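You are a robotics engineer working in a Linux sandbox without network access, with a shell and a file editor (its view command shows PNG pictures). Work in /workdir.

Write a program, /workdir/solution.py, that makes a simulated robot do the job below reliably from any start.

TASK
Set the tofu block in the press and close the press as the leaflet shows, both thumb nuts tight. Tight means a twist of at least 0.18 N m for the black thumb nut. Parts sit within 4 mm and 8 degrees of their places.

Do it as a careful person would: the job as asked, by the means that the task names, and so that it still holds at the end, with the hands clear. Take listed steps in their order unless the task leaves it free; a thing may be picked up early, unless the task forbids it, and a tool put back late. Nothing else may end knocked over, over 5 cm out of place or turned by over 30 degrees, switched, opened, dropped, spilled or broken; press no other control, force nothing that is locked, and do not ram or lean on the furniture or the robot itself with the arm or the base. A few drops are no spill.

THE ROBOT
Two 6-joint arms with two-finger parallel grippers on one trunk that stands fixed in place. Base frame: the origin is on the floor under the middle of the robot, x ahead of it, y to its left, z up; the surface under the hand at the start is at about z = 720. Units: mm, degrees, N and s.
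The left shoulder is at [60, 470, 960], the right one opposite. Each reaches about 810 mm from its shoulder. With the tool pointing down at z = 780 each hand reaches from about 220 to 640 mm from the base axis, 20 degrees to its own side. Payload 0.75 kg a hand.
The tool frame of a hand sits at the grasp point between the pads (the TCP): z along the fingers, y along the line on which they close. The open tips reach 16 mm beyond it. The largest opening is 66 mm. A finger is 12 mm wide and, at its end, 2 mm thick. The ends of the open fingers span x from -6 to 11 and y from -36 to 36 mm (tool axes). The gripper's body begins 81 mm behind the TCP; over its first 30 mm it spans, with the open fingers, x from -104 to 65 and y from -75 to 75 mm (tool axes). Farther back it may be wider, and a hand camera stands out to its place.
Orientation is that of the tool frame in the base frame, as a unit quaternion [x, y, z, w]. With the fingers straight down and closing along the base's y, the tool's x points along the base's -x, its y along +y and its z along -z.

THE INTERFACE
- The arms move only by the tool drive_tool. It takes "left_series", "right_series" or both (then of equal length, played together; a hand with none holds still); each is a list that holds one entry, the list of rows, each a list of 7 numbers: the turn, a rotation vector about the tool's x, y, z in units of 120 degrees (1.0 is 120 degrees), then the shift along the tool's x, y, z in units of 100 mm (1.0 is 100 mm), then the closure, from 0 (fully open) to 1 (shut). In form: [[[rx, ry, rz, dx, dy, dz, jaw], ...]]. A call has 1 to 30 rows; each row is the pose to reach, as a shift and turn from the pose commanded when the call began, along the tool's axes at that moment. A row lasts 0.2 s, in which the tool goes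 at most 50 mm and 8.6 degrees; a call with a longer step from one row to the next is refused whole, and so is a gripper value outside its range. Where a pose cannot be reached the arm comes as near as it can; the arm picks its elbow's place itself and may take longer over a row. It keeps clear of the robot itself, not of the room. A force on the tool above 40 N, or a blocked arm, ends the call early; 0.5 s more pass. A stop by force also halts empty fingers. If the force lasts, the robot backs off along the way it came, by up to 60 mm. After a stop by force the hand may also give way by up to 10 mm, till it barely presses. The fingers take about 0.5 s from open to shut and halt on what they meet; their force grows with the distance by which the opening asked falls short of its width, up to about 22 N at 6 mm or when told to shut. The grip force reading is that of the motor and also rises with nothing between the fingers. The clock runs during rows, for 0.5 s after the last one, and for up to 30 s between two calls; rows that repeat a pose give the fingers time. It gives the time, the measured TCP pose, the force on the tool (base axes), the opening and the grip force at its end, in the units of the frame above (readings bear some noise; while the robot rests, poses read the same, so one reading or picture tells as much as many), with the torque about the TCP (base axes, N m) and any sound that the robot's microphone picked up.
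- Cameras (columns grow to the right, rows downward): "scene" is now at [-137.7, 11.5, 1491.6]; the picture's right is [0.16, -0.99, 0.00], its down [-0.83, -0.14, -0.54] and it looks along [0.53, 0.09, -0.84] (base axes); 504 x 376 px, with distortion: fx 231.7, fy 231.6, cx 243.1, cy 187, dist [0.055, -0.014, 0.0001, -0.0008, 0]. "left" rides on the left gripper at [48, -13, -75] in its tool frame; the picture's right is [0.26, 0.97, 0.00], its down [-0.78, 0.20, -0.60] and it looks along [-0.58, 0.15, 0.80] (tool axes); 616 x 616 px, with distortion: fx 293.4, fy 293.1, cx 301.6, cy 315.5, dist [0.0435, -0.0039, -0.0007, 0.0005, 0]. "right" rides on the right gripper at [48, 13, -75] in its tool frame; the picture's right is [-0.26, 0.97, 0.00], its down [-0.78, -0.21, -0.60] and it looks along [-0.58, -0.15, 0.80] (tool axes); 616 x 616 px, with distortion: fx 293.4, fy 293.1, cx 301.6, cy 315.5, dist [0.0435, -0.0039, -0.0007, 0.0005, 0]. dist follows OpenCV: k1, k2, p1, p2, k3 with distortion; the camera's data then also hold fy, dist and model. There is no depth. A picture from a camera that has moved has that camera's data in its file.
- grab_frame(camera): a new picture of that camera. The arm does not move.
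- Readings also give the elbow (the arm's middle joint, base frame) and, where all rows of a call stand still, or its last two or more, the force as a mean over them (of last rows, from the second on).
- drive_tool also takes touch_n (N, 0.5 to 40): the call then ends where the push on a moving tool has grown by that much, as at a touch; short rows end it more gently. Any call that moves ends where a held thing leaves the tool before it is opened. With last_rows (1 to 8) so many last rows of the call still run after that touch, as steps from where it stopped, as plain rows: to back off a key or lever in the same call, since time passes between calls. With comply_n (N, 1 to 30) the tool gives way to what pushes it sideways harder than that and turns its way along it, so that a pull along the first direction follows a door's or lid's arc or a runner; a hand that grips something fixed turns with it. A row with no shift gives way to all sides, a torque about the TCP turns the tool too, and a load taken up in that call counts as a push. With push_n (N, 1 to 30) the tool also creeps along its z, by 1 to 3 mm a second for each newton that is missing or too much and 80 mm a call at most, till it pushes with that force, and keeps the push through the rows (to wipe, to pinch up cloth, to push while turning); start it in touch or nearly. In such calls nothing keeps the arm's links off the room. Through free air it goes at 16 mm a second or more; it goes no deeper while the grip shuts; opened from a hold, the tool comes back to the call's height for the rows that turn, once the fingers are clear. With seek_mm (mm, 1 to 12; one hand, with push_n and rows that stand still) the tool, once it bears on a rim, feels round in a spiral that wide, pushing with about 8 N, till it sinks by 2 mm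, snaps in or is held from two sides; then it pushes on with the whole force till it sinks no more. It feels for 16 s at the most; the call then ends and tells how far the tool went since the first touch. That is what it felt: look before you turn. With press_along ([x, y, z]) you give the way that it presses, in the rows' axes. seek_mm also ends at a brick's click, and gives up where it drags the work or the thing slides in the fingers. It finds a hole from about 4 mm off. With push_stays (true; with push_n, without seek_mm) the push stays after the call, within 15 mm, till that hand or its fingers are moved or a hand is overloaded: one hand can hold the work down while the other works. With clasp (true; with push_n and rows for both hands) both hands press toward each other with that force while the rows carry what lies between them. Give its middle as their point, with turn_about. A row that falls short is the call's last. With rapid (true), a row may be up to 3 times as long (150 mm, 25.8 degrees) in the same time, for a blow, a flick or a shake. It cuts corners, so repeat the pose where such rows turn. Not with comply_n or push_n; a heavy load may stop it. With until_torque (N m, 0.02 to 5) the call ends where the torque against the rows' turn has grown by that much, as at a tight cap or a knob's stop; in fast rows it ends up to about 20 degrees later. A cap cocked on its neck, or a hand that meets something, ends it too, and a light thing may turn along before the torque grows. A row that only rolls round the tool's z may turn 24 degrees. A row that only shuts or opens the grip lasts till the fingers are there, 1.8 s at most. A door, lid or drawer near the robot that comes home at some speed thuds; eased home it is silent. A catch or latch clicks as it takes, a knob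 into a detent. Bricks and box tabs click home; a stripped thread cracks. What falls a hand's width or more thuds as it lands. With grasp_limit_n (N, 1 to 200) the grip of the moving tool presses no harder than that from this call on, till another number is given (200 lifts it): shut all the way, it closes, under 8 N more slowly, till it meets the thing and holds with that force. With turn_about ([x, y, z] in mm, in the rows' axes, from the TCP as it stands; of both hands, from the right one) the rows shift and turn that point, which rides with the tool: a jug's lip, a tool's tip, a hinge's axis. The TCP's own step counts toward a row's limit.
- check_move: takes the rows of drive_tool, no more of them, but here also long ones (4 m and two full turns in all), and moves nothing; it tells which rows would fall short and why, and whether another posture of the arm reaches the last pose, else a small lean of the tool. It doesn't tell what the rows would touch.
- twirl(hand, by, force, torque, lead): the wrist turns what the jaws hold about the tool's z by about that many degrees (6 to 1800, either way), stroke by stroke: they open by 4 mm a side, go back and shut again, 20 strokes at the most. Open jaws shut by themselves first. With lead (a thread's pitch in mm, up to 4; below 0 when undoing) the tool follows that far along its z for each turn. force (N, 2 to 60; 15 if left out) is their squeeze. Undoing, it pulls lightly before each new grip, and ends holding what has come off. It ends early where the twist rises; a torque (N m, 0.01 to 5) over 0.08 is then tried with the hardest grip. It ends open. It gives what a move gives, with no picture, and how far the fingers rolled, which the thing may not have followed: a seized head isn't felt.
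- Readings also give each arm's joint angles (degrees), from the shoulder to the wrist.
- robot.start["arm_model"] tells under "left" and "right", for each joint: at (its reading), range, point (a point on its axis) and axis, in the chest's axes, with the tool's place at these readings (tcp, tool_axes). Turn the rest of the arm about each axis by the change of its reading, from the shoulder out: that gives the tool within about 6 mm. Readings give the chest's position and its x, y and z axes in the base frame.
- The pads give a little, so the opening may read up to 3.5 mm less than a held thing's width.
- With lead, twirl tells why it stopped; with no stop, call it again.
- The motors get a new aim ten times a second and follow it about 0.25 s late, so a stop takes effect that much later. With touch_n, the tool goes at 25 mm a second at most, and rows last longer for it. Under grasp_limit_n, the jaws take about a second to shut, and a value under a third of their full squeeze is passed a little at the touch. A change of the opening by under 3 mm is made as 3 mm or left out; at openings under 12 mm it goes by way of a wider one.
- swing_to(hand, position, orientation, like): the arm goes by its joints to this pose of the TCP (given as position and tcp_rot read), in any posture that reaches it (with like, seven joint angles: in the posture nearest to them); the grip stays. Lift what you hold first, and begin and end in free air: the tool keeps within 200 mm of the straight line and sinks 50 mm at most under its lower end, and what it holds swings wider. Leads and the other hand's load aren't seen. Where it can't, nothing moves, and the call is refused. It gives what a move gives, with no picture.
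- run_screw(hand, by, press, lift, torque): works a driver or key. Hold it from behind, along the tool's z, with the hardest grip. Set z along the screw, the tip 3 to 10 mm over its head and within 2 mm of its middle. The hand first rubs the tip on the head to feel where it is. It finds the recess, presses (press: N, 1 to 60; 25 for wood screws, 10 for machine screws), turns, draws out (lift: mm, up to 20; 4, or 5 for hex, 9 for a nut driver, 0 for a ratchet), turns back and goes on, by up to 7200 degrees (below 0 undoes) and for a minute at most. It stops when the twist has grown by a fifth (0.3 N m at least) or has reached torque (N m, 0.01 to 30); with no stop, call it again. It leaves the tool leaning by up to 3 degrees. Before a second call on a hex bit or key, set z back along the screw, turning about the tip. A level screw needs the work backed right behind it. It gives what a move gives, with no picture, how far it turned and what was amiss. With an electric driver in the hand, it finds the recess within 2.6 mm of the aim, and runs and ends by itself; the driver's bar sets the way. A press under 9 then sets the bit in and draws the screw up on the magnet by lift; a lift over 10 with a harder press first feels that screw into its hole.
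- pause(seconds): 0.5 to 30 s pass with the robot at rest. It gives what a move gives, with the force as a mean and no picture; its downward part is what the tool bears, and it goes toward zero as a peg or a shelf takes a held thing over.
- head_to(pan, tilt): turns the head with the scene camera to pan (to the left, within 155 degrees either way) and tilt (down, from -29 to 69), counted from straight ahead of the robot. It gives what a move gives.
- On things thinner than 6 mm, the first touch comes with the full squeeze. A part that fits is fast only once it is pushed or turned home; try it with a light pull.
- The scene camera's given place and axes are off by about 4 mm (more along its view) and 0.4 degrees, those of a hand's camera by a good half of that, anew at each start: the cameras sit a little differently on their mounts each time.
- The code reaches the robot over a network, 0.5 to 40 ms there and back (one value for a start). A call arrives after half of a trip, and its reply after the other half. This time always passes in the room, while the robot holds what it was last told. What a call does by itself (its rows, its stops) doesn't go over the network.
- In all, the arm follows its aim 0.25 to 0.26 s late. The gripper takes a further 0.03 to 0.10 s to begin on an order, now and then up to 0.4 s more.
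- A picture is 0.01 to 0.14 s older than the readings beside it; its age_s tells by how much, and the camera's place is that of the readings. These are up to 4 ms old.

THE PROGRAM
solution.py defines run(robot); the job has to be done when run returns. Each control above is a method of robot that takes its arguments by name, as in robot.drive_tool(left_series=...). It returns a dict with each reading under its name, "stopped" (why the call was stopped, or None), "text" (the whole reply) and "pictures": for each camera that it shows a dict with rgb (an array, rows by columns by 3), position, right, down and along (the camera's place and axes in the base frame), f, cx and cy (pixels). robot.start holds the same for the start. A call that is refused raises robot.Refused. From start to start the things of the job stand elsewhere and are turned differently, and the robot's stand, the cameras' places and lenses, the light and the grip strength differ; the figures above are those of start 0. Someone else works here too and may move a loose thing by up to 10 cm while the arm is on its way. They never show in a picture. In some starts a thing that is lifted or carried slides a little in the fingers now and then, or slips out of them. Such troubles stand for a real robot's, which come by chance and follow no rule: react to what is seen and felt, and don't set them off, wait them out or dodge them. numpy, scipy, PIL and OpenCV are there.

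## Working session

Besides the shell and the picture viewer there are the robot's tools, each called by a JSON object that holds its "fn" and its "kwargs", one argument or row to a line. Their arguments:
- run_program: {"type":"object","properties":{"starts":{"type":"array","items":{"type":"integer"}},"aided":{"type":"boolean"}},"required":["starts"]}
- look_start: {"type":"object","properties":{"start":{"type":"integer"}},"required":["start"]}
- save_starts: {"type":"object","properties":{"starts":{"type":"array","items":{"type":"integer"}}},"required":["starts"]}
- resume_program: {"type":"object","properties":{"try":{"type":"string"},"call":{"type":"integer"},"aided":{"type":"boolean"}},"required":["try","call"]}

Start 0 reads:
time_s: 0.0
left_position: [324.0, 144.3, 1010.4]
left_tcp_rot: [0.0, 1.0, 0.004, -0.003]
left_force: [0.7, -0.4, 0.4]
left_moment: [-0.03, -0.02, -0.02]
left_opening: 65.9
left_grip_force: 0.0
left_joint angles: [51.0, 12.5, 0.0, 83.2, 0.0, 85.0, 51.0]
left_elbow: [137.0, 374.1, 1240.2]
right_position: [335.3, -114.5, 1032.1]
right_tcp_rot: [0.0, 1.0, -0.005, -0.002]
right_force: [0.4, 0.2, -0.4]
right_moment: [-0.03, 0.02, -0.03]
right_opening: 65.9
right_grip_force: 0.1
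right_joint angles: [52.3, 18.5, 0.0, 70.3, -0.1, 91.9, 52.2]
right_elbow: [152.9, -350.1, 1225.8]
chest position: [-0.0, 0.0, 959.8]
chest axes: [[1.0, 0.0, 0.0], [0.0, 1.0, 0.0], [0.0, 0.0, 1.0]]
head pan, tilt: [9.4, 57.4]
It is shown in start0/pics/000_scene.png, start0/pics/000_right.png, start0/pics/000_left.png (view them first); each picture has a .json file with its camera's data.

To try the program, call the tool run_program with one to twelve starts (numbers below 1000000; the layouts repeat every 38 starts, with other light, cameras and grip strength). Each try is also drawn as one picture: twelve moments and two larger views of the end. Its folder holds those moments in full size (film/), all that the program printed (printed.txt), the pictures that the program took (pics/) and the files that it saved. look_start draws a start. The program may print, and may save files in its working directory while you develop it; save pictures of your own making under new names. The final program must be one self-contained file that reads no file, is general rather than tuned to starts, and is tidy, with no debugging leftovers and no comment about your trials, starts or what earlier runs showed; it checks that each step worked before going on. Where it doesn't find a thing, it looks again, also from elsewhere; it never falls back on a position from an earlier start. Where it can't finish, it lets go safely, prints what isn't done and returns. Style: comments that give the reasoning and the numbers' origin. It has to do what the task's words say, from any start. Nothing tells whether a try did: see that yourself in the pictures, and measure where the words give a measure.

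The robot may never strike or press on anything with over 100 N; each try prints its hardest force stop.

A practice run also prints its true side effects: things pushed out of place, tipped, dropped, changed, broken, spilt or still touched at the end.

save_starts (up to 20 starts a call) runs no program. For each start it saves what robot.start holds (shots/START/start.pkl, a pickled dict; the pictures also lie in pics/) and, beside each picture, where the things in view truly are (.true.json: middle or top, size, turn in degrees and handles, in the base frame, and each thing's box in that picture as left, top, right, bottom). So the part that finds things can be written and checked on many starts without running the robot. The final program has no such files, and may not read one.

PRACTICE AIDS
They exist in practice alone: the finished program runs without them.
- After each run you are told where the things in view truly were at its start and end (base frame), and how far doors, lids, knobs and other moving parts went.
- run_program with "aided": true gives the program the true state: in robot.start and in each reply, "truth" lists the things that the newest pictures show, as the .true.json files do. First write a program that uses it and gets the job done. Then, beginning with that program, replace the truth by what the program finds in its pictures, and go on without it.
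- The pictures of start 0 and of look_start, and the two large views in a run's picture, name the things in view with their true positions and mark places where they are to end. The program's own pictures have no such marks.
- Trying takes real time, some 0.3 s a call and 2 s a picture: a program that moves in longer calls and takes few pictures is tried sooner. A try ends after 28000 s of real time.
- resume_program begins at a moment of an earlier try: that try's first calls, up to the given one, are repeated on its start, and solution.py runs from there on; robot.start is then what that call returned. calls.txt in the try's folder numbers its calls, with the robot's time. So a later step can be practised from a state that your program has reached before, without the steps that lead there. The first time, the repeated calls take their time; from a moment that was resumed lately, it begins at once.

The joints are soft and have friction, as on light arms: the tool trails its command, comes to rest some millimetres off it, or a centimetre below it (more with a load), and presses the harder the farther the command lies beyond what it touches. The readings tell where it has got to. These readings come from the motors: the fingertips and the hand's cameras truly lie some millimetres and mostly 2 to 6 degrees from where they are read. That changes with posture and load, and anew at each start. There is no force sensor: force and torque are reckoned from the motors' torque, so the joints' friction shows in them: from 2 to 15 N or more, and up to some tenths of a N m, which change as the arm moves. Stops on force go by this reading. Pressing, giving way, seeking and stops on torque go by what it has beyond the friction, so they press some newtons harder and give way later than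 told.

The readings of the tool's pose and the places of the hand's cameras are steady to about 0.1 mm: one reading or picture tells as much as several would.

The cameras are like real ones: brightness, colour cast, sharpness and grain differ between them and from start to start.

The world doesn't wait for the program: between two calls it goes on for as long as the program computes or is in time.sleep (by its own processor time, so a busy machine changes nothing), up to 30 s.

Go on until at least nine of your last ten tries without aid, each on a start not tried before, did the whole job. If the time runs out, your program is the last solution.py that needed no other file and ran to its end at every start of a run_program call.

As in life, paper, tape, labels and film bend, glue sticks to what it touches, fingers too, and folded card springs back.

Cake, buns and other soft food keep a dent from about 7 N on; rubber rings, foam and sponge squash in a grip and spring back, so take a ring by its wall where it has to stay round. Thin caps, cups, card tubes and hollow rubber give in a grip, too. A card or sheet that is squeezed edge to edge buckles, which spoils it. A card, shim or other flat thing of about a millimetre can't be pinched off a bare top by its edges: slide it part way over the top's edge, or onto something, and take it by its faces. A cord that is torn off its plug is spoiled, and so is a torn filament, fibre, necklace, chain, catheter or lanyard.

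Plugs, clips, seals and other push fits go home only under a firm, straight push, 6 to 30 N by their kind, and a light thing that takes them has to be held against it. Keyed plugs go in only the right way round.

```bash
cd /workdir; ls -laR . | head -50; cat start0/pics/*.json
```

```text
.:
total 16
drwxr-xr-x  4 agent agent 4096 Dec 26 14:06 .
drwxr-xr-x 22 root  root  4096 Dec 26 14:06 ..
drwxr-xr-x  2 agent agent 4096 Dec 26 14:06 pics
drwxr-xr-x  3 agent agent 4096 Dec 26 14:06 start0

./pics:
total 8
drwxr-xr-x 2 agent agent 4096 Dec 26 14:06 .
drwxr-xr-x 4 agent agent 4096 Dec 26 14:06 ..

./start0:
total 12
drwxr-xr-x 3 agent agent 4096 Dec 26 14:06 .
drwxr-xr-x 4 agent agent 4096 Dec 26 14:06 ..
drwxr-xr-x 2 agent agent 4096 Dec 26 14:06 pics

./start0/pics:
total 1208
drwxr-xr-x 2 agent agent   4096 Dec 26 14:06 .
drwxr-xr-x 3 agent agent   4096 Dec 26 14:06 ..
-rw-r--r-- 1 agent agent    274 Jan  1  1970 000_left.json
-rw-r--r-- 1 agent agent 470838 Jan  1  1970 000_left.png
-rw-r--r-- 1 agent agent    278 Jan  1  1970 000_right.json
-rw-r--r-- 1 agent agent 438348 Jan  1  1970 000_right.png
-rw-r--r-- 1 agent agent    273 Jan  1  1970 000_scene.json
-rw-r--r-- 1 agent agent 301361 Jan  1  1970 000_scene.png
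{"position": [276.4, 130.8, 1085.6], "right": [-0.2553, 0.9668, 0.0098], "down": [0.7795, 0.1999, 0.5936], "along": [0.572, 0.1592, -0.8047], "f": 293.4, "cx": 301.6, "cy": 315.5, "fy": 293.1, "dist": [0.0435, -0.0039, -0.0007, 0.0005, 0], "model": "radial", "age_s": 0.054}{"position": [287.2, -100.6, 1107.4], "right": [0.2564, 0.9665, -0.0115], "down": [0.7783, -0.1993, 0.5956], "along": [0.5733, -0.1617, -0.8032], "f": 293.4, "cx": 301.6, "cy": 315.5, "fy": 293.1, "dist": [0.0435, -0.0039, -0.0007, 0.0005, 0], "model": "radial", "age_s": 0.036}{"position": [-137.7, 11.5, 1491.6], "right": [0.1637, -0.9865, 0.0], "down": [-0.8313, -0.1379, -0.5384], "along": [0.5311, 0.0881, -0.8427], "f": 231.7, "cx": 243.1, "cy": 187.0, "fy": 231.6, "dist": [0.055, -0.014, 0.0001, -0.0008, 0], "model": "radial", "age_s": 0.045}
```

View /workdir/start0/pics/000_scene.png

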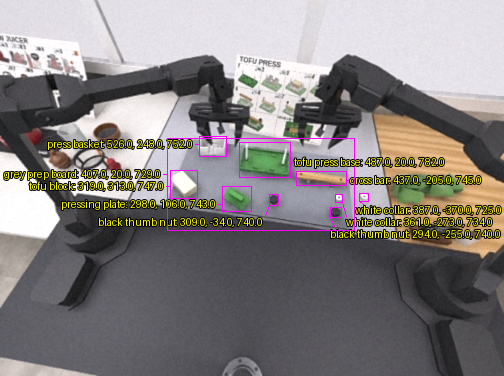

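View /workdir/start0/pics/000_right.png

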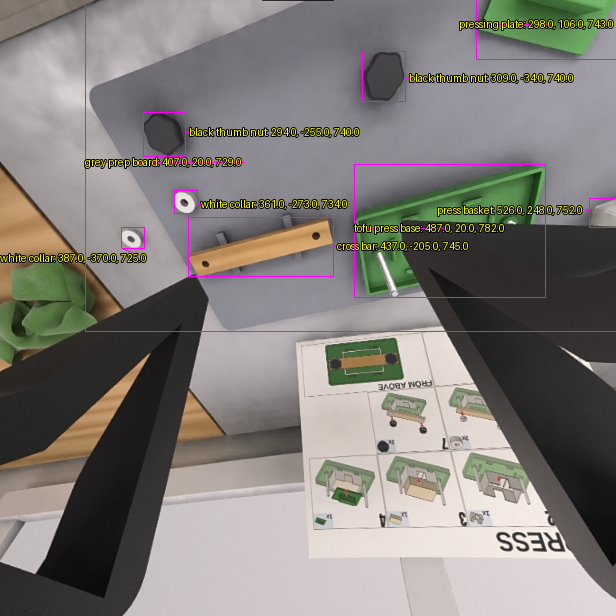

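View /workdir/start0/pics/000_left.png

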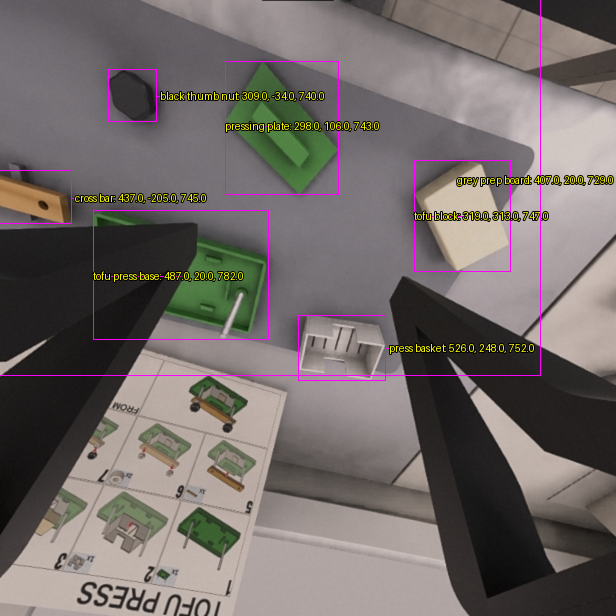

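{"fn": "save_starts", "kwargs": {
  "starts": [0,1,2,3,4,5,6,7,8,9,10,11,12,13,14,15,16,17,18,19]
}}

```text
shots/0: start.pkl, pics/000_scene.true.json, pics/000_right.true.json, pics/000_left.true.json
shots/1: start.pkl, pics/000_scene.true.json, pics/000_right.true.json, pics/000_left.true.json
shots/2: start.pkl, pics/000_scene.true.json, pics/000_right.true.json, pics/000_left.true.json
shots/3: start.pkl, pics/000_scene.true.json, pics/000_right.true.json, pics/000_left.true.json
shots/4: start.pkl, pics/000_scene.true.json, pics/000_right.true.json, pics/000_left.true.json
shots/5: start.pkl, pics/000_scene.true.json, pics/000_right.true.json, pics/000_left.true.json
shots/6: start.pkl, pics/000_scene.true.json, pics/000_right.true.json, pics/000_left.true.json
shots/7: start.pkl, pics/000_scene.true.json, pics/000_right.true.json, pics/000_left.true.json
shots/8: start.pkl, pics/000_scene.true.json, pics/000_right.true.json, pics/000_left.true.json
shots/9: start.pkl, pics/000_scene.true.json, pics/000_right.true.json, pics/000_left.true.json
shots/10: start.pkl, pics/000_scene.true.json, pics/000_right.true.json, pics/000_left.true.json
shots/11: start.pkl, pics/000_scene.true.json, pics/000_right.true.json, pics/000_left.true.json
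shots/12: start.pkl, pics/000_scene.true.json, pics/000_right.true.json, pics/000_left.true.json
shots/13: start.pkl, pics/000_scene.true.json, pics/000_right.true.json, pics/000_left.true.json
shots/14: start.pkl, pics/000_scene.true.json, pics/000_right.true.json, pics/000_left.true.json
shots/15: start.pkl, pics/000_scene.true.json, pics/000_right.true.json, pics/000_left.true.json
shots/16: start.pkl, pics/000_scene.true.json, pics/000_right.true.json, pics/000_left.true.json
shots/17: start.pkl, pics/000_scene.true.json, pics/000_right.true.json, pics/000_left.true.json
shots/18: start.pkl, pics/000_scene.true.json, pics/000_right.true.json, pics/000_left.true.json
shots/19: start.pkl, pics/000_scene.true.json, pics/000_right.true.json, pics/000_left.true.json
```

{"fn": "look_start", "kwargs": {
  "start": 1
}}

```text
time_s: 0.0
left_position: [334.7, 115.1, 989.3]
left_tcp_rot: [-0.001, 1.0, 0.003, -0.003]
left_force: [0.1, -0.4, -0.1]
left_moment: [0.0, 0.0, 0.0]
left_opening: 65.9
left_grip_force: 0.1
left_joint angles: [52.3, 18.8, 0.0, 78.0, 0.0, 83.7, 52.3]
left_elbow: [154.0, 349.1, 1224.9]
right_position: [352.9, -224.1, 1005.6]
right_tcp_rot: [-0.001, 1.0, -0.003, -0.004]
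right_force: [-0.1, 1.1, -0.6]
right_moment: [-0.03, 0.04, 0.03]
right_opening: 65.9
right_grip_force: 0.1
right_joint angles: [40.0, 5.5, 0.0, 93.6, 0.1, 81.5, 39.8]
right_elbow: [128.2, -413.0, 1252.9]
chest position: [-0.1, -0.1, 960.1]
chest axes: [[1.0, 0.0004, 0.0], [-0.0004, 1.0, 0.0], [0.0, 0.0, 1.0]]
head pan, tilt: [-2.3, 64.8]
pictures: runs/002_start1/pics/000_scene.png, runs/002_start1/pics/000_right.png, runs/002_start1/pics/000_left.png
```

{"fn": "save_starts", "kwargs": {
  "starts": [20,21,22,23,24,25,26,27,28,29,30,31,32,33,34,35,36,37]
}}

```text
shots/20: start.pkl, pics/000_scene.true.json, pics/000_right.true.json, pics/000_left.true.json
shots/21: start.pkl, pics/000_scene.true.json, pics/000_right.true.json, pics/000_left.true.json
shots/22: start.pkl, pics/000_scene.true.json, pics/000_right.true.json, pics/000_left.true.json
shots/23: start.pkl, pics/000_scene.true.json, pics/000_right.true.json, pics/000_left.true.json
shots/24: start.pkl, pics/000_scene.true.json, pics/000_right.true.json, pics/000_left.true.json
shots/25: start.pkl, pics/000_scene.true.json, pics/000_right.true.json, pics/000_left.true.json
shots/26: start.pkl, pics/000_scene.true.json, pics/000_right.true.json, pics/000_left.true.json
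shots/27: start.pkl, pics/000_scene.true.json, pics/000_right.true.json, pics/000_left.true.json
shots/28: start.pkl, pics/000_scene.true.json, pics/000_right.true.json, pics/000_left.true.json
shots/29: start.pkl, pics/000_scene.true.json, pics/000_right.true.json, pics/000_left.true.json
shots/30: start.pkl, pics/000_scene.true.json, pics/000_right.true.json, pics/000_left.true.json
shots/31: start.pkl, pics/000_scene.true.json, pics/000_right.true.json, pics/000_left.true.json
shots/32: start.pkl, pics/000_scene.true.json, pics/000_right.true.json, pics/000_left.true.json
shots/33: start.pkl, pics/000_scene.true.json, pics/000_right.true.json, pics/000_left.true.json
shots/34: start.pkl, pics/000_scene.true.json, pics/000_right.true.json, pics/000_left.true.json
shots/35: start.pkl, pics/000_scene.true.json, pics/000_right.true.json, pics/000_left.true.json
shots/36: start.pkl, pics/000_scene.true.json, pics/000_right.true.json, pics/000_left.true.json
shots/37: start.pkl, pics/000_scene.true.json, pics/000_right.true.json, pics/000_left.true.json
```

```bash
cd /workdir; cat shots/0/pics/000_scene.true.json; echo; python3 -c "
import pickle
d=pickle.load(open('shots/0/start.pkl','rb'))
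for k,v in d.items():
    if k!='pictures': print(k, ':', v)
for k,v in d['pictures'].items():
    print(k, {a:(b if a!='rgb' else b.shape) for a,b in v.items()})
"; nproc; free -g; python3 -V; pip list 2>/dev/null
```

```text
{"time_s": 0.0, "things": [{"name": "press basket", "centre": [526.0, 248.0, 752.0], "size": [106.0, 66.0, 46.0], "yaw": 97.0, "tilt": 0, "foot_top_z": [729.0, 775.0], "box": [199, 136, 226, 156]}, {"name": "tofu block", "centre": [319.0, 313.0, 747.0], "size": [96.0, 56.0, 36.0], "yaw": 51.0, "tilt": 0, "foot_top_z": [729.0, 765.0], "box": [170, 170, 197, 198]}, {"name": "pressing plate", "centre": [298.0, 106.0, 743.0], "size": [98.0, 58.0, 28.0], "yaw": -117.0, "tilt": 0, "foot_top_z": [729.0, 757.0], "box": [222, 186, 251, 211]}, {"name": "cross bar", "centre": [437.0, -205.0, 745.0], "size": [188.0, 30.0, 12.0], "yaw": -90.0, "tilt": 0, "foot_top_z": [739.0, 751.0], "box": [296, 171, 346, 185]}, {"name": "white collar", "centre": [387.0, -370.0, 725.0], "size": [24.0, 24.0, 10.0], "yaw": -101.0, "tilt": 0, "foot_top_z": [720.0, 730.0], "box": [359, 193, 368, 201]}, {"name": "white collar", "centre": [361.0, -273.0, 734.0], "size": [24.0, 24.0, 10.0], "yaw": 171.0, "tilt": 0, "foot_top_z": [729.0, 739.0], "box": [335, 194, 342, 202]}, {"name": "black thumb nut", "centre": [309.0, -34.0, 740.0], "size": [36.0, 31.0, 23.0], "yaw": -139.0, "tilt": 0, "foot_top_z": [729.0, 752.0], "box": [269, 194, 278, 205]}, {"name": "black thumb nut", "centre": [294.0, -255.0, 740.0], "size": [36.0, 31.0, 23.0], "yaw": -162.0, "tilt": 0, "foot_top_z": [729.0, 752.0], "box": [330, 207, 341, 217]}, {"name": "grey prep board", "centre": [407.0, 20.0, 729.0], "size": [680.0, 330.0, 19.0], "yaw": -90.0, "tilt": 0, "foot_top_z": [720.0, 739.0], "box": [167, 138, 354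, 230]}, {"name": "tofu press base", "centre": [487.0, 20.0, 782.0], "size": [200.0, 116.0, 107.0], "yaw": -90.0, "tilt": 0, "foot_top_z": [729.0, 836.0], "box": [239, 142, 290, 177]}]}
stopped : None
text : time_s: 0.0
left_position: [324.0, 144.3, 1010.4]
left_tcp_rot: [0.0, 1.0, 0.004, -0.003]
left_force: [0.7, -0.4, 0.4]
left_moment: [-0.03, -0.02, -0.02]
left_opening: 65.9
left_grip_force: 0.0
left_joint angles: [51.0, 12.5, 0.0, 83.2, 0.0, 85.0, 51.0]
left_elbow: [137.0, 374.1, 1240.2]
right_position: [335.3, -114.5, 1032.1]
right_tcp_rot: [0.0, 1.0, -0.005, -0.002]
right_force: [0.4, 0.2, -0.4]
right_moment: [-0.03, 0.02, -0.03]
right_opening: 65.9
right_grip_force: 0.1
right_joint angles: [52.3, 18.5, 0.0, 70.3, -0.1, 91.9, 52.2]
right_elbow: [152.9, -350.1, 1225.8]
chest position: [-0.0, 0.0, 959.8]
chest axes: [[1.0, 0.0, 0.0], [0.0, 1.0, 0.0], [0.0, 0.0, 1.0]]
head pan, tilt: [9.4, 57.4]
time_s : 0.0
left_position : [324.0, 144.3, 1010.4]
left_tcp_rot : [0.0, 1.0, 0.004, -0.003]
left_force : [0.7, -0.4, 0.4]
left_moment : [-0.03, -0.02, -0.02]
left_opening : 65.9
left_grip_force : 0.0
left_joint angles : [51.0, 12.5, 0.0, 83.2, 0.0, 85.0, 51.0]
left_elbow : [137.0, 374.1, 1240.2]
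right_position : [335.3, -114.5, 1032.1]
right_tcp_rot : [0.0, 1.0, -0.005, -0.002]
right_force : [0.4, 0.2, -0.4]
right_moment : [-0.03, 0.02, -0.03]
right_opening : 65.9
right_grip_force : 0.1
right_joint angles : [52.3, 18.5, 0.0, 70.3, -0.1, 91.9, 52.2]
right_elbow : [152.9, -350.1, 1225.8]
chest position : [-0.0, 0.0, 959.8]
chest axes : [[1.0, 0.0, 0.0], [0.0, 1.0, 0.0], [0.0, 0.0, 1.0]]
head pan, tilt : [9.4, 57.4]
arm_model : {'left': {'at': [51.01, 12.51, 0.0, 83.24, 0.01, 84.96, 50.95], 'range': [[-175.0, 175.0], [-104.0, 70.0], [0.0, 0.0], [2.0, 178.0], [-175.0, 175.0], [-105.0, 126.0], [-175.0, 175.0]], 'point': [[60.0, 470.0, -48.0], [60.0, 470.0, 0.0], [60.0, 470.0, 0.0], [137.5, 374.3, 280.0], [262.7, 219.6, 260.0], [325.3, 142.3, 249.9], [324.4, 143.3, 145.2]], 'axis': [[0.0, 0.0, -1.0], [0.7773, 0.6292, 0.0], [0.0, 0.0, 0.0], [0.7773, 0.6292, 0.0], [-0.626, 0.7734, 0.1002], [0.7773, 0.6292, -0.0003], [0.0079, -0.0094, 0.9999]], 'slides': [False, False, False, False, False, False, False], 'tcp': [323.7, 144.2, 50.2], 'tool_axes': [[-1.0, 0.0002, 0.0072], [0.0002, 1.0, 0.0094], [-0.0072, 0.0094, -0.9999]]}, 'right': {'at': [52.29, 18.52, 0.0, 70.26, -0.05, 91.88, 52.23], 'range': [[-175.0, 175.0], [-104.0, 70.0], [0.0, 0.0], [2.0, 178.0], [-175.0, 175.0], [-105.0, 126.0], [-175.0, 175.0]], 'point': [[60.0, -470.0, -48.1], [60.0, -470.0, 0.0], [60.0, -470.0, 0.0], [152.8, -349.9, 265.6], [275.1, -191.7, 269.8], [336.3, -112.7, 272.0], [335.6, -113.7, 167.2]], 'axis': [[0.0, 0.0, 1.0], [-0.7911, 0.6116, 0.0], [0.0, 0.0, 0.0], [-0.7911, 0.6116, 0.0], [0.6115, 0.791, 0.0214], [-0.7911, 0.6116, -0.0009], [-0.0063, -0.0097, -0.9999]], 'slides': [False, False, False, False, False, False, False], 'tcp': [335.1, -114.6, 72.2], 'tool_axes': [[-1.0, -0.0002, 0.0055],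 [-0.0002, 1.0, -0.0096], [-0.0055, -0.0097, -0.9999]]}}
scene {'position': array([-137.7,   11.5, 1491.6]), 'right': array([ 0.1637, -0.9865,  0.    ]), 'down': array([-0.8313, -0.1379, -0.5384]), 'along': array([ 0.5311,  0.0881, -0.8427]), 'f': 231.7, 'cx': 243.1, 'cy': 187.0, 'fy': 231.6, 'dist': array([ 0.055 , -0.014 ,  0.0001, -0.0008,  0.    ]), 'model': 'radial', 'age_s': 0.045, 'rgb': (376, 504, 3)}
right {'position': array([ 287.2, -100.6, 1107.4]), 'right': array([ 0.2564,  0.9665, -0.0115]), 'down': array([ 0.7783, -0.1993,  0.5956]), 'along': array([ 0.5733, -0.1617, -0.8032]), 'f': 293.4, 'cx': 301.6, 'cy': 315.5, 'fy': 293.1, 'dist': array([ 0.0435, -0.0039, -0.0007,  0.0005,  0.    ]), 'model': 'radial', 'age_s': 0.036, 'rgb': (616, 616, 3)}
left {'position': array([ 276.4,  130.8, 1085.6]), 'right': array([-0.2553,  0.9668,  0.0098]), 'down': array([0.7795, 0.1999, 0.5936]), 'along': array([ 0.572 ,  0.1592, -0.8047]), 'f': 293.4, 'cx': 301.6, 'cy': 315.5, 'fy': 293.1, 'dist': array([ 0.0435, -0.0039, -0.0007,  0.0005,  0.    ]), 'model': 'radial', 'age_s': 0.054, 'rgb': (616, 616, 3)}
2
               total        used        free      shared  buff/cache   available
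Mem:               3           0           3           0           0           3
Swap:              0           0           0
Python 3.13.15
```

View /workdir/runs/002_start1/pics/000_scene.png

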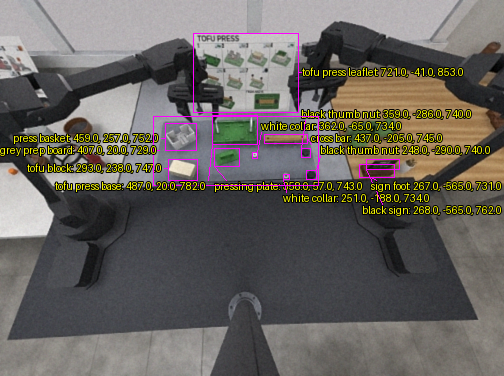

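```bash
cd /workdir; python3 -c "
import json,pickle
for s in range(38):
    T={}
    for c in ['scene','left','right']:
        for t in json.load(open(f'shots/{s}/pics/000_{c}.true.json'))['things']:
            T[(t['name'],tuple(t.get('centre',t.get('top',[]))))]=t
    d=pickle.load(open(f'shots/{s}/start.pkl','rb'))
    print(s, d['left_position'], d['right_position'], d['head pan, tilt'], d['pictures']['scene']['position'], d['pictures']['scene']['f'], d['pictures']['left']['f'], d['pictures']['left']['rgb'].shape)
    print('    ', '; '.join(f\"{k[0]} {[int(x) for x in k[1]]} {t.get('yaw')}\" for k,t in sorted(T.items())))
"; python3 -c "import numpy, scipy, cv2, PIL; print(numpy.__version__, scipy.__version__, cv2.__version__, PIL.__version__)"; python3 -c "import matplotlib"; python3 -c "import mujoco";  python3 -c "import torch"; which gcc g++ cc
```

```text
0 [324.0, 144.3, 1010.4] [335.3, -114.5, 1032.1] [9.4, 57.4] [-137.7   11.5 1491.6] 231.7 293.4 (616, 616, 3)
     black thumb nut [294, -255, 740] -162.0; black thumb nut [309, -34, 740] -139.0; cross bar [437, -205, 745] -90.0; grey prep board [407, 20, 729] -90.0; press basket [526, 248, 752] 97.0; pressing plate [298, 106, 743] -117.0; tofu block [319, 313, 747] 51.0; tofu press base [487, 20, 782] -90.0; white collar [361, -273, 734] 171.0; white collar [387, -370, 725] -101.0
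1 [334.7, 115.1, 989.3] [352.9, -224.1, 1005.6] [-2.3, 64.8] [-145.5   -2.6 1483.2] 203.1 293.4 (616, 616, 3)
     black sign [268, -565, 762] -90.0; black thumb nut [248, -290, 740] -14.0; black thumb nut [359, -286, 740] -53.0; cross bar [437, -205, 745] -90.0; grey prep board [407, 20, 729] -90.0; press basket [459, 257, 752] -56.0; pressing plate [358, 57, 743] -71.0; sign foot [267, -565, 731] -90.0; tofu block [293, 238, 747] -109.0; tofu press base [487, 20, 782] -90.0; tofu press leaflet [721, -41, 853] -92.0; white collar [251, -188, 734] -118.0; white collar [362, -65, 734] -70.0
2 [310.1, 171.5, 1051.0] [274.2, -95.4, 1061.2] [3.5, 55.9] [-135.2    4.4 1493.5] 194.4 293.4 (616, 616, 3)
     black thumb nut [252, -305, 740] 135.0; black thumb nut [362, -184, 740] 75.0; cross bar [437, -205, 745] -90.0; grey prep board [407, 20, 729] -90.0; press basket [492, 259, 752] -13.0; pressing plate [282, 103, 743] -20.0; tofu block [281, 274, 747] 88.0; tofu press base [487, 20, 782] -90.0; white collar [360, -3, 734] -144.0; white collar [502, 159, 734] 72.0
3 [317.7, 156.7, 1032.1] [424.8, -756.1, 936.9] [4.9, 53.5] [-133.     6.4 1496.5] 224.8 293.4 (616, 616, 3)
     black sign [368, -565, 762] -90.0; black thumb nut [372, -266, 740] 5.0; black thumb nut [448, -146, 740] 29.0; cross bar [537, -205, 745] -90.0; green napkin [571, -605, 738] None; grey prep board [507, 20, 729] -90.0; press basket [602, 281, 752] -18.0; pressing plate [451, 8, 743] -159.0; sign foot [367, -565, 731] -90.0; tofu block [440, 300, 747] 81.0; tofu press base [587, 20, 782] -90.0; toothpick cup [367, -670, 755] 90.0; white collar [358, 44, 734] 98.0; white collar [575, -385, 725] 38.0
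4 [349.3, 229.9, 1009.1] [347.5, -66.4, 986.8] [9.8, 56.2] [-136.4   12.  1493.1] 214.7 293.4 (616, 616, 3)
     black thumb nut [380, -77, 740] 143.0; black thumb nut [537, -73, 740] -35.0; cross bar [437, -155, 745] -90.0; grey prep board [407, 70, 729] -90.0; press basket [525, 265, 752] -14.0; pressing plate [298, 176, 743] 0.0; tofu block [322, 280, 747] -90.0; tofu press base [487, 70, 782] -90.0; tofu press leaflet [722, -6, 853] -84.0; white collar [274, -69, 734] 21.0; white collar [382, 77, 734] 64.0
5 [366.9, 201.8, 1002.8] [326.0, -138.1, 993.2] [-3.8, 42.0] [-122.6   -5.6 1512.6] 239.0 293.4 (616, 616, 3)
     black thumb nut [353, -317, 740] 12.0; black thumb nut [488, -123, 740] -100.0; cross bar [537, -205, 745] -90.0; grey prep board [507, 20, 729] -90.0; press basket [512, 295, 752] -89.0; pressing plate [621, 198, 743] -68.0; tofu block [405, 289, 747] 87.0; tofu press base [587, 20, 782] -90.0; white collar [356, -197, 734] -151.0; white collar [389, 43, 734] 86.0
6 [359.5, 214.5, 1021.1] [288.0, -34.6, 1055.2] [9.8, 51.5] [-131.5   13.  1498.7] 208.5 293.4 (616, 616, 3)
     black thumb nut [355, -365, 731] 165.0; black thumb nut [497, -193, 740] -163.0; cross bar [437, -205, 745] -90.0; grey prep board [407, 20, 729] -90.0; press basket [484, 286, 752] -99.0; pressing plate [304, 128, 743] 12.0; tofu block [326, 327, 747] -128.0; tofu press base [487, 20, 782] -90.0; white collar [257, 229, 734] -140.0; white collar [346, -50, 734] -163.0
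7 [454.3, 321.9, 1014.0] [284.4, -59.0, 1064.3] [-11.6, 51.8] [-132.6  -15.3 1498.7] 196.9 293.4 (616, 616, 3)
     black thumb nut [268, -193, 740] 162.0; black thumb nut [367, -358, 731] 88.0; cross bar [437, -205, 745] -90.0; grey prep board [407, 20, 729] -90.0; press basket [505, 188, 752] -175.0; pressing plate [419, 324, 743] 72.0; red pusher [342, 590, 763] -90.0; tofu block [281, 240, 747] 58.0; tofu press base [487, 20, 782] -90.0; tofu press leaflet [706, 34, 853] -86.0; white collar [379, -53, 734] 65.0; white collar [485, -163, 734] -22.0
8 [314.5, 163.9, 1060.7] [320.6, -149.3, 1020.6] [1.2, 54.7] [-133.9    1.6 1495. ] 203.5 293.4 (616, 616, 3)
     black thumb nut [363, -132, 740] -79.0; black thumb nut [618, -226, 740] 54.0; cross bar [537, -205, 745] -90.0; grey prep board [507, 20, 729] -90.0; press basket [584, 305, 752] 59.0; pressing plate [465, -31, 743] 110.0; tofu block [428, 157, 747] -132.0; tofu press base [587, 20, 782] -90.0; white collar [353, -44, 734] -134.0; white collar [398, -181, 734] -77.0
9 [320.9, 150.4, 1011.6] [319.8, -152.6, 1030.5] [5.8, 49.2] [-128.8    7.9 1502.3] 202.4 293.4 (616, 616, 3)
     black thumb nut [452, -145, 740] 100.0; black thumb nut [605, -227, 740] -66.0; cross bar [537, -205, 745] -90.0; grey prep board [507, 20, 729] -90.0; press basket [520, 307, 752] -122.0; pressing plate [415, 20, 743] 28.0; tofu block [388, 291, 747] 68.0; tofu press base [587, 20, 782] -90.0; white collar [407, -358, 725] -143.0; white collar [624, -166, 734] 123.0
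10 [371.3, 192.2, 1010.1] [277.6, -83.5, 1057.7] [11.3, 53.5] [-134.1   14.6 1496.5] 245.8 293.4 (616, 616, 3)
     black thumb nut [319, -84, 740] -4.0; black thumb nut [323, -194, 740] -120.0; cross bar [487, -205, 745] -90.0; grey prep board [457, 20, 729] -90.0; press basket [548, 248, 752] -101.0; pressing plate [332, 108, 743] 47.0; tofu block [349, 290, 747] -36.0; tofu press base [537, 20, 782] -90.0; white collar [404, -52, 734] 126.0; white collar [537, -127, 734] 17.0
11 [347.9, 232.0, 987.9] [335.5, -114.2, 1047.7] [17.4, 62.0] [-145.1   19.5 1486.2] 190.3 293.4 (616, 616, 3)
     black thumb nut [390, 43, 740] 103.0; black thumb nut [437, -27, 740] 71.0; cross bar [487, -205, 745] -90.0; grey prep board [457, 20, 729] -90.0; press basket [487, 230, 752] -90.0; pressing plate [364, 194, 743] 108.0; red pusher [392, 590, 763] -90.0; tofu block [576, 238, 747] -101.0; tofu press base [537, 20, 782] -90.0; white collar [287, -105, 731] -74.0; white collar [406, -195, 734] 57.0
12 [384.2, 164.5, 985.2] [279.3, -76.3, 1054.3] [-9.4, 59.2] [-139.7  -11.1 1489.4] 194.0 293.4 (616, 616, 3)
     black thumb nut [256, -270, 740] -98.0; black thumb nut [303, -109, 740] -167.0; cross bar [437, -205, 745] -90.0; grey prep board [407, 20, 729] -90.0; press basket [447, 302, 752] 169.0; pressing plate [336, 91, 743] 59.0; tofu block [312, 273, 747] -54.0; tofu press base [487, 20, 782] -90.0; tofu press leaflet [738, -5, 853] -90.0; white collar [282, -19, 734] -65.0; white collar [386, -282, 734] -129.0
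13 [382.9, 329.3, 995.5] [284.7, -56.3, 1041.3] [18.9, 64.1] [-148.    20.2 1483.8] 195.2 293.4 (616, 616, 3)
     black thumb nut [335, -59, 740] 128.0; black thumb nut [474, -96, 740] 26.0; cross bar [387, -105, 745] -90.0; grey prep board [357, 120, 729] -90.0; press basket [476, 349, 752] -61.0; pressing plate [279, 170, 743] 81.0; red pusher [292, 690, 763] -90.0; tofu block [300, 356, 747] -132.0; tofu press base [437, 120, 782] -90.0; tofu press leaflet [693, 127, 853] -83.0; white collar [273, -180, 734] 148.0; white collar [335, -120, 734] 60.0
14 [367.3, 200.4, 995.3] [280.7, -72.7, 1057.9] [-13.4, 59.9] [-141.5  -15.6 1488.5] 193.2 293.4 (616, 616, 3)
     black thumb nut [341, -288, 740] -172.0; black thumb nut [385, 35, 740] -178.0; cross bar [437, -205, 745] -90.0; grey prep board [407, 20, 729] -90.0; press basket [453, 253, 752] -19.0; pressing plate [293, 176, 743] 55.0; tofu block [304, 284, 747] 168.0; tofu press base [487, 20, 782] -90.0; tofu press leaflet [728, 28, 853] -100.0; white collar [276, -130, 734] 150.0; white collar [512, -261, 734] -94.0
15 [402.7, 324.6, 1073.8] [287.5, -34.4, 1057.3] [-0.6, 54.7] [-1.3380e+02 -8.0000e-01  1.4951e+03] 202.8 293.4 (616, 616, 3)
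     black thumb nut [281, 53, 740] -70.0; black thumb nut [301, -7, 740] 121.0; cross bar [387, -105, 745] -90.0; grey prep board [357, 120, 729] -90.0; press basket [387, 330, 752] -90.0; pressing plate [485, 320, 743] 61.0; tofu block [281, 257, 747] -178.0; tofu press base [437, 120, 782] -90.0; white collar [265, 176, 734] -55.0; white collar [279, -225, 731] 22.0
16 [313.1, 166.8, 1064.0] [283.7, -61.6, 1046.7] [-0.5, 51.5] [-1.3060e+02 -7.0000e-01  1.4992e+03] 209.9 293.4 (616, 616, 3)
     black thumb nut [383, -153, 740] 148.0; black thumb nut [482, -210, 740] 48.0; cross bar [537, -205, 745] -90.0; grey prep board [507, 20, 729] -90.0; press basket [384, 311, 752] -173.0; pressing plate [386, 46, 743] 165.0; tofu block [374, 188, 747] 120.0; tofu press base [587, 20, 782] -90.0; white collar [429, -355, 725] -150.0; white collar [493, 50, 734] 165.0
17 [385.9, 161.1, 983.3] [316.2, -160.3, 1071.5] [10.4, 49.7] [-130.3   14.  1501.6] 238.4 293.4 (616, 616, 3)
     black thumb nut [298, -278, 740] 101.0; black thumb nut [513, -166, 740] 174.0; cross bar [437, -205, 745] -90.0; grey prep board [407, 20, 729] -90.0; press basket [428, 197, 752] 85.0; pressing plate [308, 73, 743] -32.0; tofu block [279, 208, 747] -5.0; tofu press base [487, 20, 782] -90.0; tofu press leaflet [729, -42, 853] -99.0; white collar [265, -231, 734] 168.0; white collar [266, -57, 734] -18.0
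18 [359.1, 213.9, 1065.8] [287.0, -39.4, 1063.3] [10.9, 54.6] [-135.2   13.8 1495. ] 226.5 293.4 (616, 616, 3)
     black thumb nut [497, -87, 740] 95.0; black thumb nut [518, -164, 740] 62.0; cross bar [437, -155, 745] -90.0; grey prep board [407, 70, 729] -90.0; press basket [474, 321, 752] 123.0; pressing plate [287, 94, 743] -136.0; tofu block [309, 250, 747] -24.0; tofu press base [487, 70, 782] -90.0; white collar [279, 4, 734] -57.0; white collar [388, 138, 734] 99.0
19 [332.4, 120.6, 994.8] [337.9, -104.9, 1004.2] [-4.6, 56.8] [-135.1   -5.9 1490.3] 196.5 293.4 (616, 616, 3)
     black thumb nut [272, 30, 740] 178.0; black thumb nut [533, -126, 740] 14.0; cross bar [437, -155, 745] -90.0; grey prep board [407, 70, 729] -90.0; press basket [515, 247, 752] -47.0; pressing plate [285, 102, 743] 177.0; tofu block [337, 264, 747] -136.0; tofu press base [487, 70, 782] -90.0; tofu press leaflet [727, 101, 853] -93.0; white collar [276, -21, 734] 90.0; white collar [375, -218, 734] 110.0
20 [397.7, 254.4, 982.0] [281.0, -71.6, 1029.9] [-6.4, 63.2] [-144.    -7.1 1484.8] 193.8 293.4 (616, 616, 3)
     black thumb nut [261, -41, 740] 47.0; black thumb nut [496, -234, 740] -84.0; cross bar [437, -155, 745] -90.0; grey prep board [407, 70, 729] -90.0; press basket [481, 321, 752] 171.0; pressing plate [276, 192, 743] -122.0; red pusher [342, 640, 763] -90.0; tofu block [292, 342, 747] -76.0; tofu press base [487, 70, 782] -90.0; tofu press leaflet [719, 5, 853] -88.0; white collar [293, 48, 734] 96.0; white collar [366, -12, 734] -18.0
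21 [325.4, 139.3, 1007.1] [378.8, -176.6, 967.9] [-12.9, 57.8] [-139.   -15.5 1491.1] 193.9 293.4 (616, 616, 3)
     black thumb nut [265, -216, 740] -104.0; black thumb nut [306, -284, 740] 64.0; cross bar [437, -205, 745] -90.0; grey prep board [407, 20, 729] -90.0; press basket [510, 209, 752] -49.0; pressing plate [350, 80, 743] -172.0; tofu block [386, 322, 747] -122.0; tofu press base [487, 20, 782] -90.0; tofu press leaflet [733, -9, 853] -86.0; white collar [285, -147, 734] -139.0; white collar [380, -93, 734] 150.0
22 [313.9, 163.2, 1039.6] [329.9, -128.3, 1018.4] [7.3, 55.4] [-135.2    9.2 1494.1] 195.1 293.4 (616, 616, 3)
     black thumb nut [306, -90, 740] 96.0; black thumb nut [309, 102, 740] -69.0; cross bar [487, -205, 745] -90.0; grey prep board [457, 20, 729] -90.0; press basket [515, 230, 752] -94.0; pressing plate [428, 62, 743] -98.0; tofu block [408, 234, 747] -176.0; tofu press base [537, 20, 782] -90.0; white collar [368, 166, 734] -40.0; white collar [574, -228, 734] 0.0
23 [355.4, 221.3, 1057.4] [280.7, -73.0, 1062.4] [2.1, 56.8] [-136.2    2.6 1492.3] 243.4 293.4 (616, 616, 3)
     black thumb nut [256, -2, 740] -48.0; black thumb nut [378, -126, 740] -120.0; cross bar [437, -205, 745] -90.0; grey prep board [407, 20, 729] -90.0; press basket [494, 199, 752] -101.0; pressing plate [359, 68, 743] -17.0; tofu block [364, 244, 747] 30.0; tofu press base [487, 20, 782] -90.0; white collar [268, 108, 734] -24.0; white collar [394, -48, 734] -117.0
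24 [385.7, 160.7, 978.9] [318.2, -155.9, 1055.1] [-8.9, 56.3] [-136.4  -11.  1493. ] 209.2 293.4 (616, 616, 3)
     black thumb nut [318, -51, 740] -3.0; black thumb nut [550, -220, 740] -146.0; cross bar [487, -205, 745] -90.0; grey prep board [457, 20, 729] -90.0; press basket [543, 291, 752] 9.0; pressing plate [369, 52, 743] -111.0; tofu block [371, 202, 747] -139.0; tofu press base [537, 20, 782] -90.0; tofu press leaflet [779, 101, 853] -92.0; white collar [318, -359, 725] -27.0; white collar [327, -221, 734] -80.0
25 [417.9, 376.3, 1011.7] [283.6, -62.7, 1048.8] [-7.4, 48.1] [-128.2  -10.3 1503.8] 203.2 293.4 (616, 616, 3)
     black thumb nut [263, -83, 740] -20.0; black thumb nut [397, -40, 740] 90.0; black wiper cage [362, 700, 750] -90.0; cone strainer [497, 690, 756] -90.0; cross bar [437, -205, 745] -90.0; grey prep board [407, 20, 729] -90.0; press basket [479, 245, 752] 30.0; pressing plate [322, 139, 743] 170.0; red pusher [342, 590, 763] -90.0; tofu block [282, 270, 747] 145.0; tofu press base [487, 20, 782] -90.0; tofu press leaflet [712, 104, 853] -84.0; white collar [255, -186, 734] 22.0; white collar [407, 156, 734] -122.0
26 [352.1, 226.0, 976.4] [351.5, -39.9, 991.1] [2.9, 53.5] [-132.2    3.7 1495.7] 218.5 293.4 (616, 616, 3)
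     black thumb nut [382, -40, 740] 115.0; black thumb nut [481, -200, 740] 79.0; cross bar [537, -205, 745] -90.0; grey prep board [507, 20, 729] -90.0; press basket [561, 310, 752] -83.0; pressing plate [384, 98, 743] -55.0; red pusher [442, 590, 763] -90.0; tofu block [386, 302, 747] 14.0; tofu press base [587, 20, 782] -90.0; white collar [362, -122, 734] 98.0; white collar [484, 113, 734] -64.0
27 [323.3, 144.7, 997.6] [333.6, -119.2, 1020.7] [-3.7, 55.8] [-135.2   -4.7 1493.6] 189.4 293.4 (616, 616, 3)
     black thumb nut [358, -189, 740] 0.0; black thumb nut [472, -366, 731] -109.0; cross bar [537, -205, 745] -90.0; grey prep board [507, 20, 729] -90.0; press basket [601, 203, 752] -40.0; pressing plate [418, -16, 743] 152.0; tofu block [392, 285, 747] 123.0; tofu press base [587, 20, 782] -90.0; white collar [346, 71, 734] 21.0; white collar [600, -247, 734] -100.0
28 [321.3, 149.7, 1060.6] [280.2, -76.2, 1072.7] [14.5, 61.4] [-143.5   16.4 1486.9] 230.2 293.4 (616, 616, 3)
     black thumb nut [294, -168, 740] 78.0; black thumb nut [337, -250, 740] 9.0; cross bar [487, -205, 745] -90.0; grey prep board [457, 20, 729] -90.0; press basket [537, 293, 752] -8.0; pressing plate [341, 91, 743] 50.0; tofu block [360, 290, 747] -113.0; tofu press base [537, 20, 782] -90.0; white collar [345, -186, 734] -39.0; white collar [421, -41, 734] 54.0
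29 [379.0, 251.1, 1005.1] [330.5, -128.0, 1033.3] [3.3, 51.4] [-128.2    4.6 1496. ] 198.8 293.4 (616, 616, 3)
     black thumb nut [266, -17, 740] -42.0; black thumb nut [517, -247, 740] 90.0; cross bar [437, -205, 745] -90.0; grey prep board [407, 20, 729] -90.0; press basket [398, 235, 752] 140.0; pressing plate [359, 71, 743] 42.0; red pusher [342, 590, 763] -90.0; tofu block [291, 227, 747] 93.0; tofu press base [487, 20, 782] -90.0; white collar [386, -143, 734] -154.0; white collar [511, -157, 734] -157.0
30 [386.8, 228.0, 1034.5] [328.5, -133.3, 1059.3] [-10.0, 42.3] [-124.   -14.7 1512.1] 193.1 293.4 (616, 616, 3)
     black thumb nut [367, 6, 740] 168.0; black thumb nut [446, -117, 740] -141.0; cross bar [537, -205, 745] -90.0; grey prep board [507, 20, 729] -90.0; press basket [542, 208, 752] 11.0; pressing plate [393, 69, 743] -2.0; tofu block [404, 242, 747] 35.0; tofu press base [587, 20, 782] -90.0; white collar [353, -222, 734] -16.0
31 [350.6, 228.1, 1036.1] [344.6, -81.5, 996.9] [-0.5, 54.4] [-1.3360e+02 -6.0000e-01  1.4954e+03] 195.7 293.4 (616, 616, 3)
     black thumb nut [253, -75, 740] -166.0; black thumb nut [257, 68, 740] -84.0; cross bar [437, -205, 745] -90.0; grey prep board [407, 20, 729] -90.0; press basket [472, 212, 752] -49.0; pressing plate [338, 127, 743] 93.0; tofu block [328, 269, 747] 83.0; tofu press base [487, 20, 782] -90.0; white collar [332, -202, 734] 59.0; white collar [379, -197, 734] -140.0
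32 [350.7, 228.0, 997.8] [346.6, -72.7, 1013.2] [10.3, 49.4] [-129.9   14.1 1502. ] 245.7 293.4 (616, 616, 3)
     black thumb nut [255, 36, 740] -68.0; black thumb nut [505, -213, 740] -74.0; cross bar [437, -205, 745] -90.0; grey prep board [407, 20, 729] -90.0; press basket [463, 265, 752] -139.0; pressing plate [366, 140, 743] -179.0; red pusher [342, 590, 763] -90.0; tofu block [311, 323, 747] 91.0; tofu press base [487, 20, 782] -90.0; tofu press leaflet [732, 73, 853] -102.0; white collar [371, -155, 734] 80.0; white collar [499, -263, 734] 104.0
33 [347.1, 68.5, 986.7] [305.0, -180.3, 1073.3] [-8.3, 61.3] [-141.9   -9.6 1487. ] 247.5 293.4 (616, 616, 3)
     black thumb nut [248, 69, 740] 171.0; black thumb nut [330, -392, 731] 58.0; cross bar [437, -205, 745] -90.0; grey prep board [407, 20, 729] -90.0; press basket [443, 295, 752] 71.0; pressing plate [317, 137, 743] 89.0; tofu block [321, 271, 747] 105.0; tofu press base [487, 20, 782] -90.0; tofu press leaflet [726, -40, 853] -80.0; white collar [259, -246, 734] -134.0; white collar [375, -290, 734] -84.0
34 [385.0, 163.4, 986.1] [321.7, -148.5, 1027.1] [8.7, 46.6] [-127.1   12.3 1505.9] 188.2 293.4 (616, 616, 3)
     black thumb nut [417, -386, 731] -69.0; black thumb nut [433, -86, 740] -172.0; cross bar [537, -205, 745] -90.0; grey prep board [507, 20, 729] -90.0; press basket [522, 318, 752] 66.0; pressing plate [396, 138, 743] 4.0; tofu block [382, 252, 747] -134.0; tofu press base [587, 20, 782] -90.0; white collar [352, -308, 734] 20.0; white collar [386, -234, 734] 14.0
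35 [360.8, 212.5, 1033.8] [322.2, -146.1, 1004.2] [9.3, 60.1] [-140.7   10.9 1488.4] 257.3 293.4 (616, 616, 3)
     black thumb nut [341, -95, 740] 30.0; black thumb nut [347, -236, 740] 143.0; cross bar [437, -205, 745] -90.0; grey prep board [407, 20, 729] -90.0; press basket [383, 104, 752] 90.0; pressing plate [301, 70, 743] -90.0; tofu block [344, 269, 747] -93.0; tofu press base [487, 20, 782] -90.0; white collar [259, -61, 734] 113.0; white collar [376, 4, 734] 130.0
36 [378.2, 178.6, 998.7] [316.4, -159.7, 1039.3] [2.8, 40.2] [-121.3    4.2 1515.2] 222.5 293.4 (616, 616, 3)
     black thumb nut [357, -155, 740] -135.0; black thumb nut [449, -300, 740] -60.0; cross bar [537, -255, 745] -90.0; grey prep board [507, -30, 729] -90.0; press basket [605, 194, 752] 45.0; pressing plate [441, 8, 743] 119.0; red pusher [442, 540, 763] -90.0; tofu block [380, 211, 747] 159.0; tofu press base [587, -30, 782] -90.0; white collar [471, 151, 734] -33.0; white collar [483, 102, 734] -142.0
37 [381.2, 294.1, 1040.6] [351.0, -42.2, 1029.2] [9.7, 63.1] [-144.4   10.7 1484.9] 210.2 293.4 (616, 616, 3)
     black thumb nut [228, -31, 740] 87.0; black thumb nut [478, -74, 740] 33.0; cross bar [387, -155, 745] -90.0; grey prep board [357, 70, 729] -90.0; press basket [475, 312, 752] 0.0; pressing plate [282, 92, 743] -78.0; tofu block [296, 315, 747] 92.0; tofu press base [437, 70, 782] -90.0; tofu press leaflet [683, 116, 853] -84.0; white collar [327, -86, 734] 102.0; white collar [466, 207, 734] -162.0
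2.3.5 1.16.1 4.12.0 12.3.0Traceback (most recent call last):
  File "<string>", line 1, in <module>
    import matplotlib
ModuleNotFoundError: No module named 'matplotlib'
Traceback (most recent call last):
  File "<string>", line 1, in <module>
    import torch
ModuleNotFoundError: No module named 'torch'
which: no gcc in (/usr/local/sbin:/usr/local/bin:/usr/sbin:/usr/bin:/sbin:/bin)
which: no g++ in (/usr/local/sbin:/usr/local/bin:/usr/sbin:/usr/bin:/sbin:/bin)
which: no cc in (/usr/local/sbin:/usr/local/bin:/usr/sbin:/usr/bin:/sbin:/bin)
```

```bash
cd /workdir; mkdir -p v; cat > mont.py <<'E'
import sys,cv2,numpy as np
def mont(files,out,cols=3,scale=1.0,crop=None):
    ims=[]
    for f in files:
        im=cv2.imread(f) if isinstance(f,str) else f
        if crop: im=im[crop[1]:crop[3],crop[0]:crop[2]]
        if scale!=1: im=cv2.resize(im,None,fx=scale,fy=scale,interpolation=cv2.INTER_CUBIC if scale>1 else cv2.INTER_AREA)
        ims.append(im)
    h=max(i.shape[0] for i in ims); w=max(i.shape[1] for i in ims)
    rows=(len(ims)+cols-1)//cols
    M=np.zeros((rows*h,cols*w,3),np.uint8)
    for k,i in enumerate(ims):
        M[k//cols*h:k//cols*h+i.shape[0],k%cols*w:k%cols*w+i.shape[1]]=i
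    cv2.imwrite(out,M)
if __name__=='__main__':
    out=sys.argv[1]; cols=int(sys.argv[2]); scale=float(sys.argv[3])
    crop=None; files=sys.argv[4:]
    if ',' in files[0]: crop=[int(x) for x in files[0].split(',')]; files=files[1:]
    mont(files,out,cols,scale,crop)
E
ls shots/0/pics; python3 mont.py v/a.png 2 2 120,20,420,260 shots/{0,1,3,11}/pics/000_scene.png; python3 mont.py v/b.png 3 0.8 shots/{0,1,5}/pics/000_left.png shots/{0,1,5}/pics/000_right.png
```

```text
000_left.json
000_left.png
000_left.true.json
000_right.json
000_right.png
000_right.true.json
000_scene.json
000_scene.png
000_scene.true.json
```

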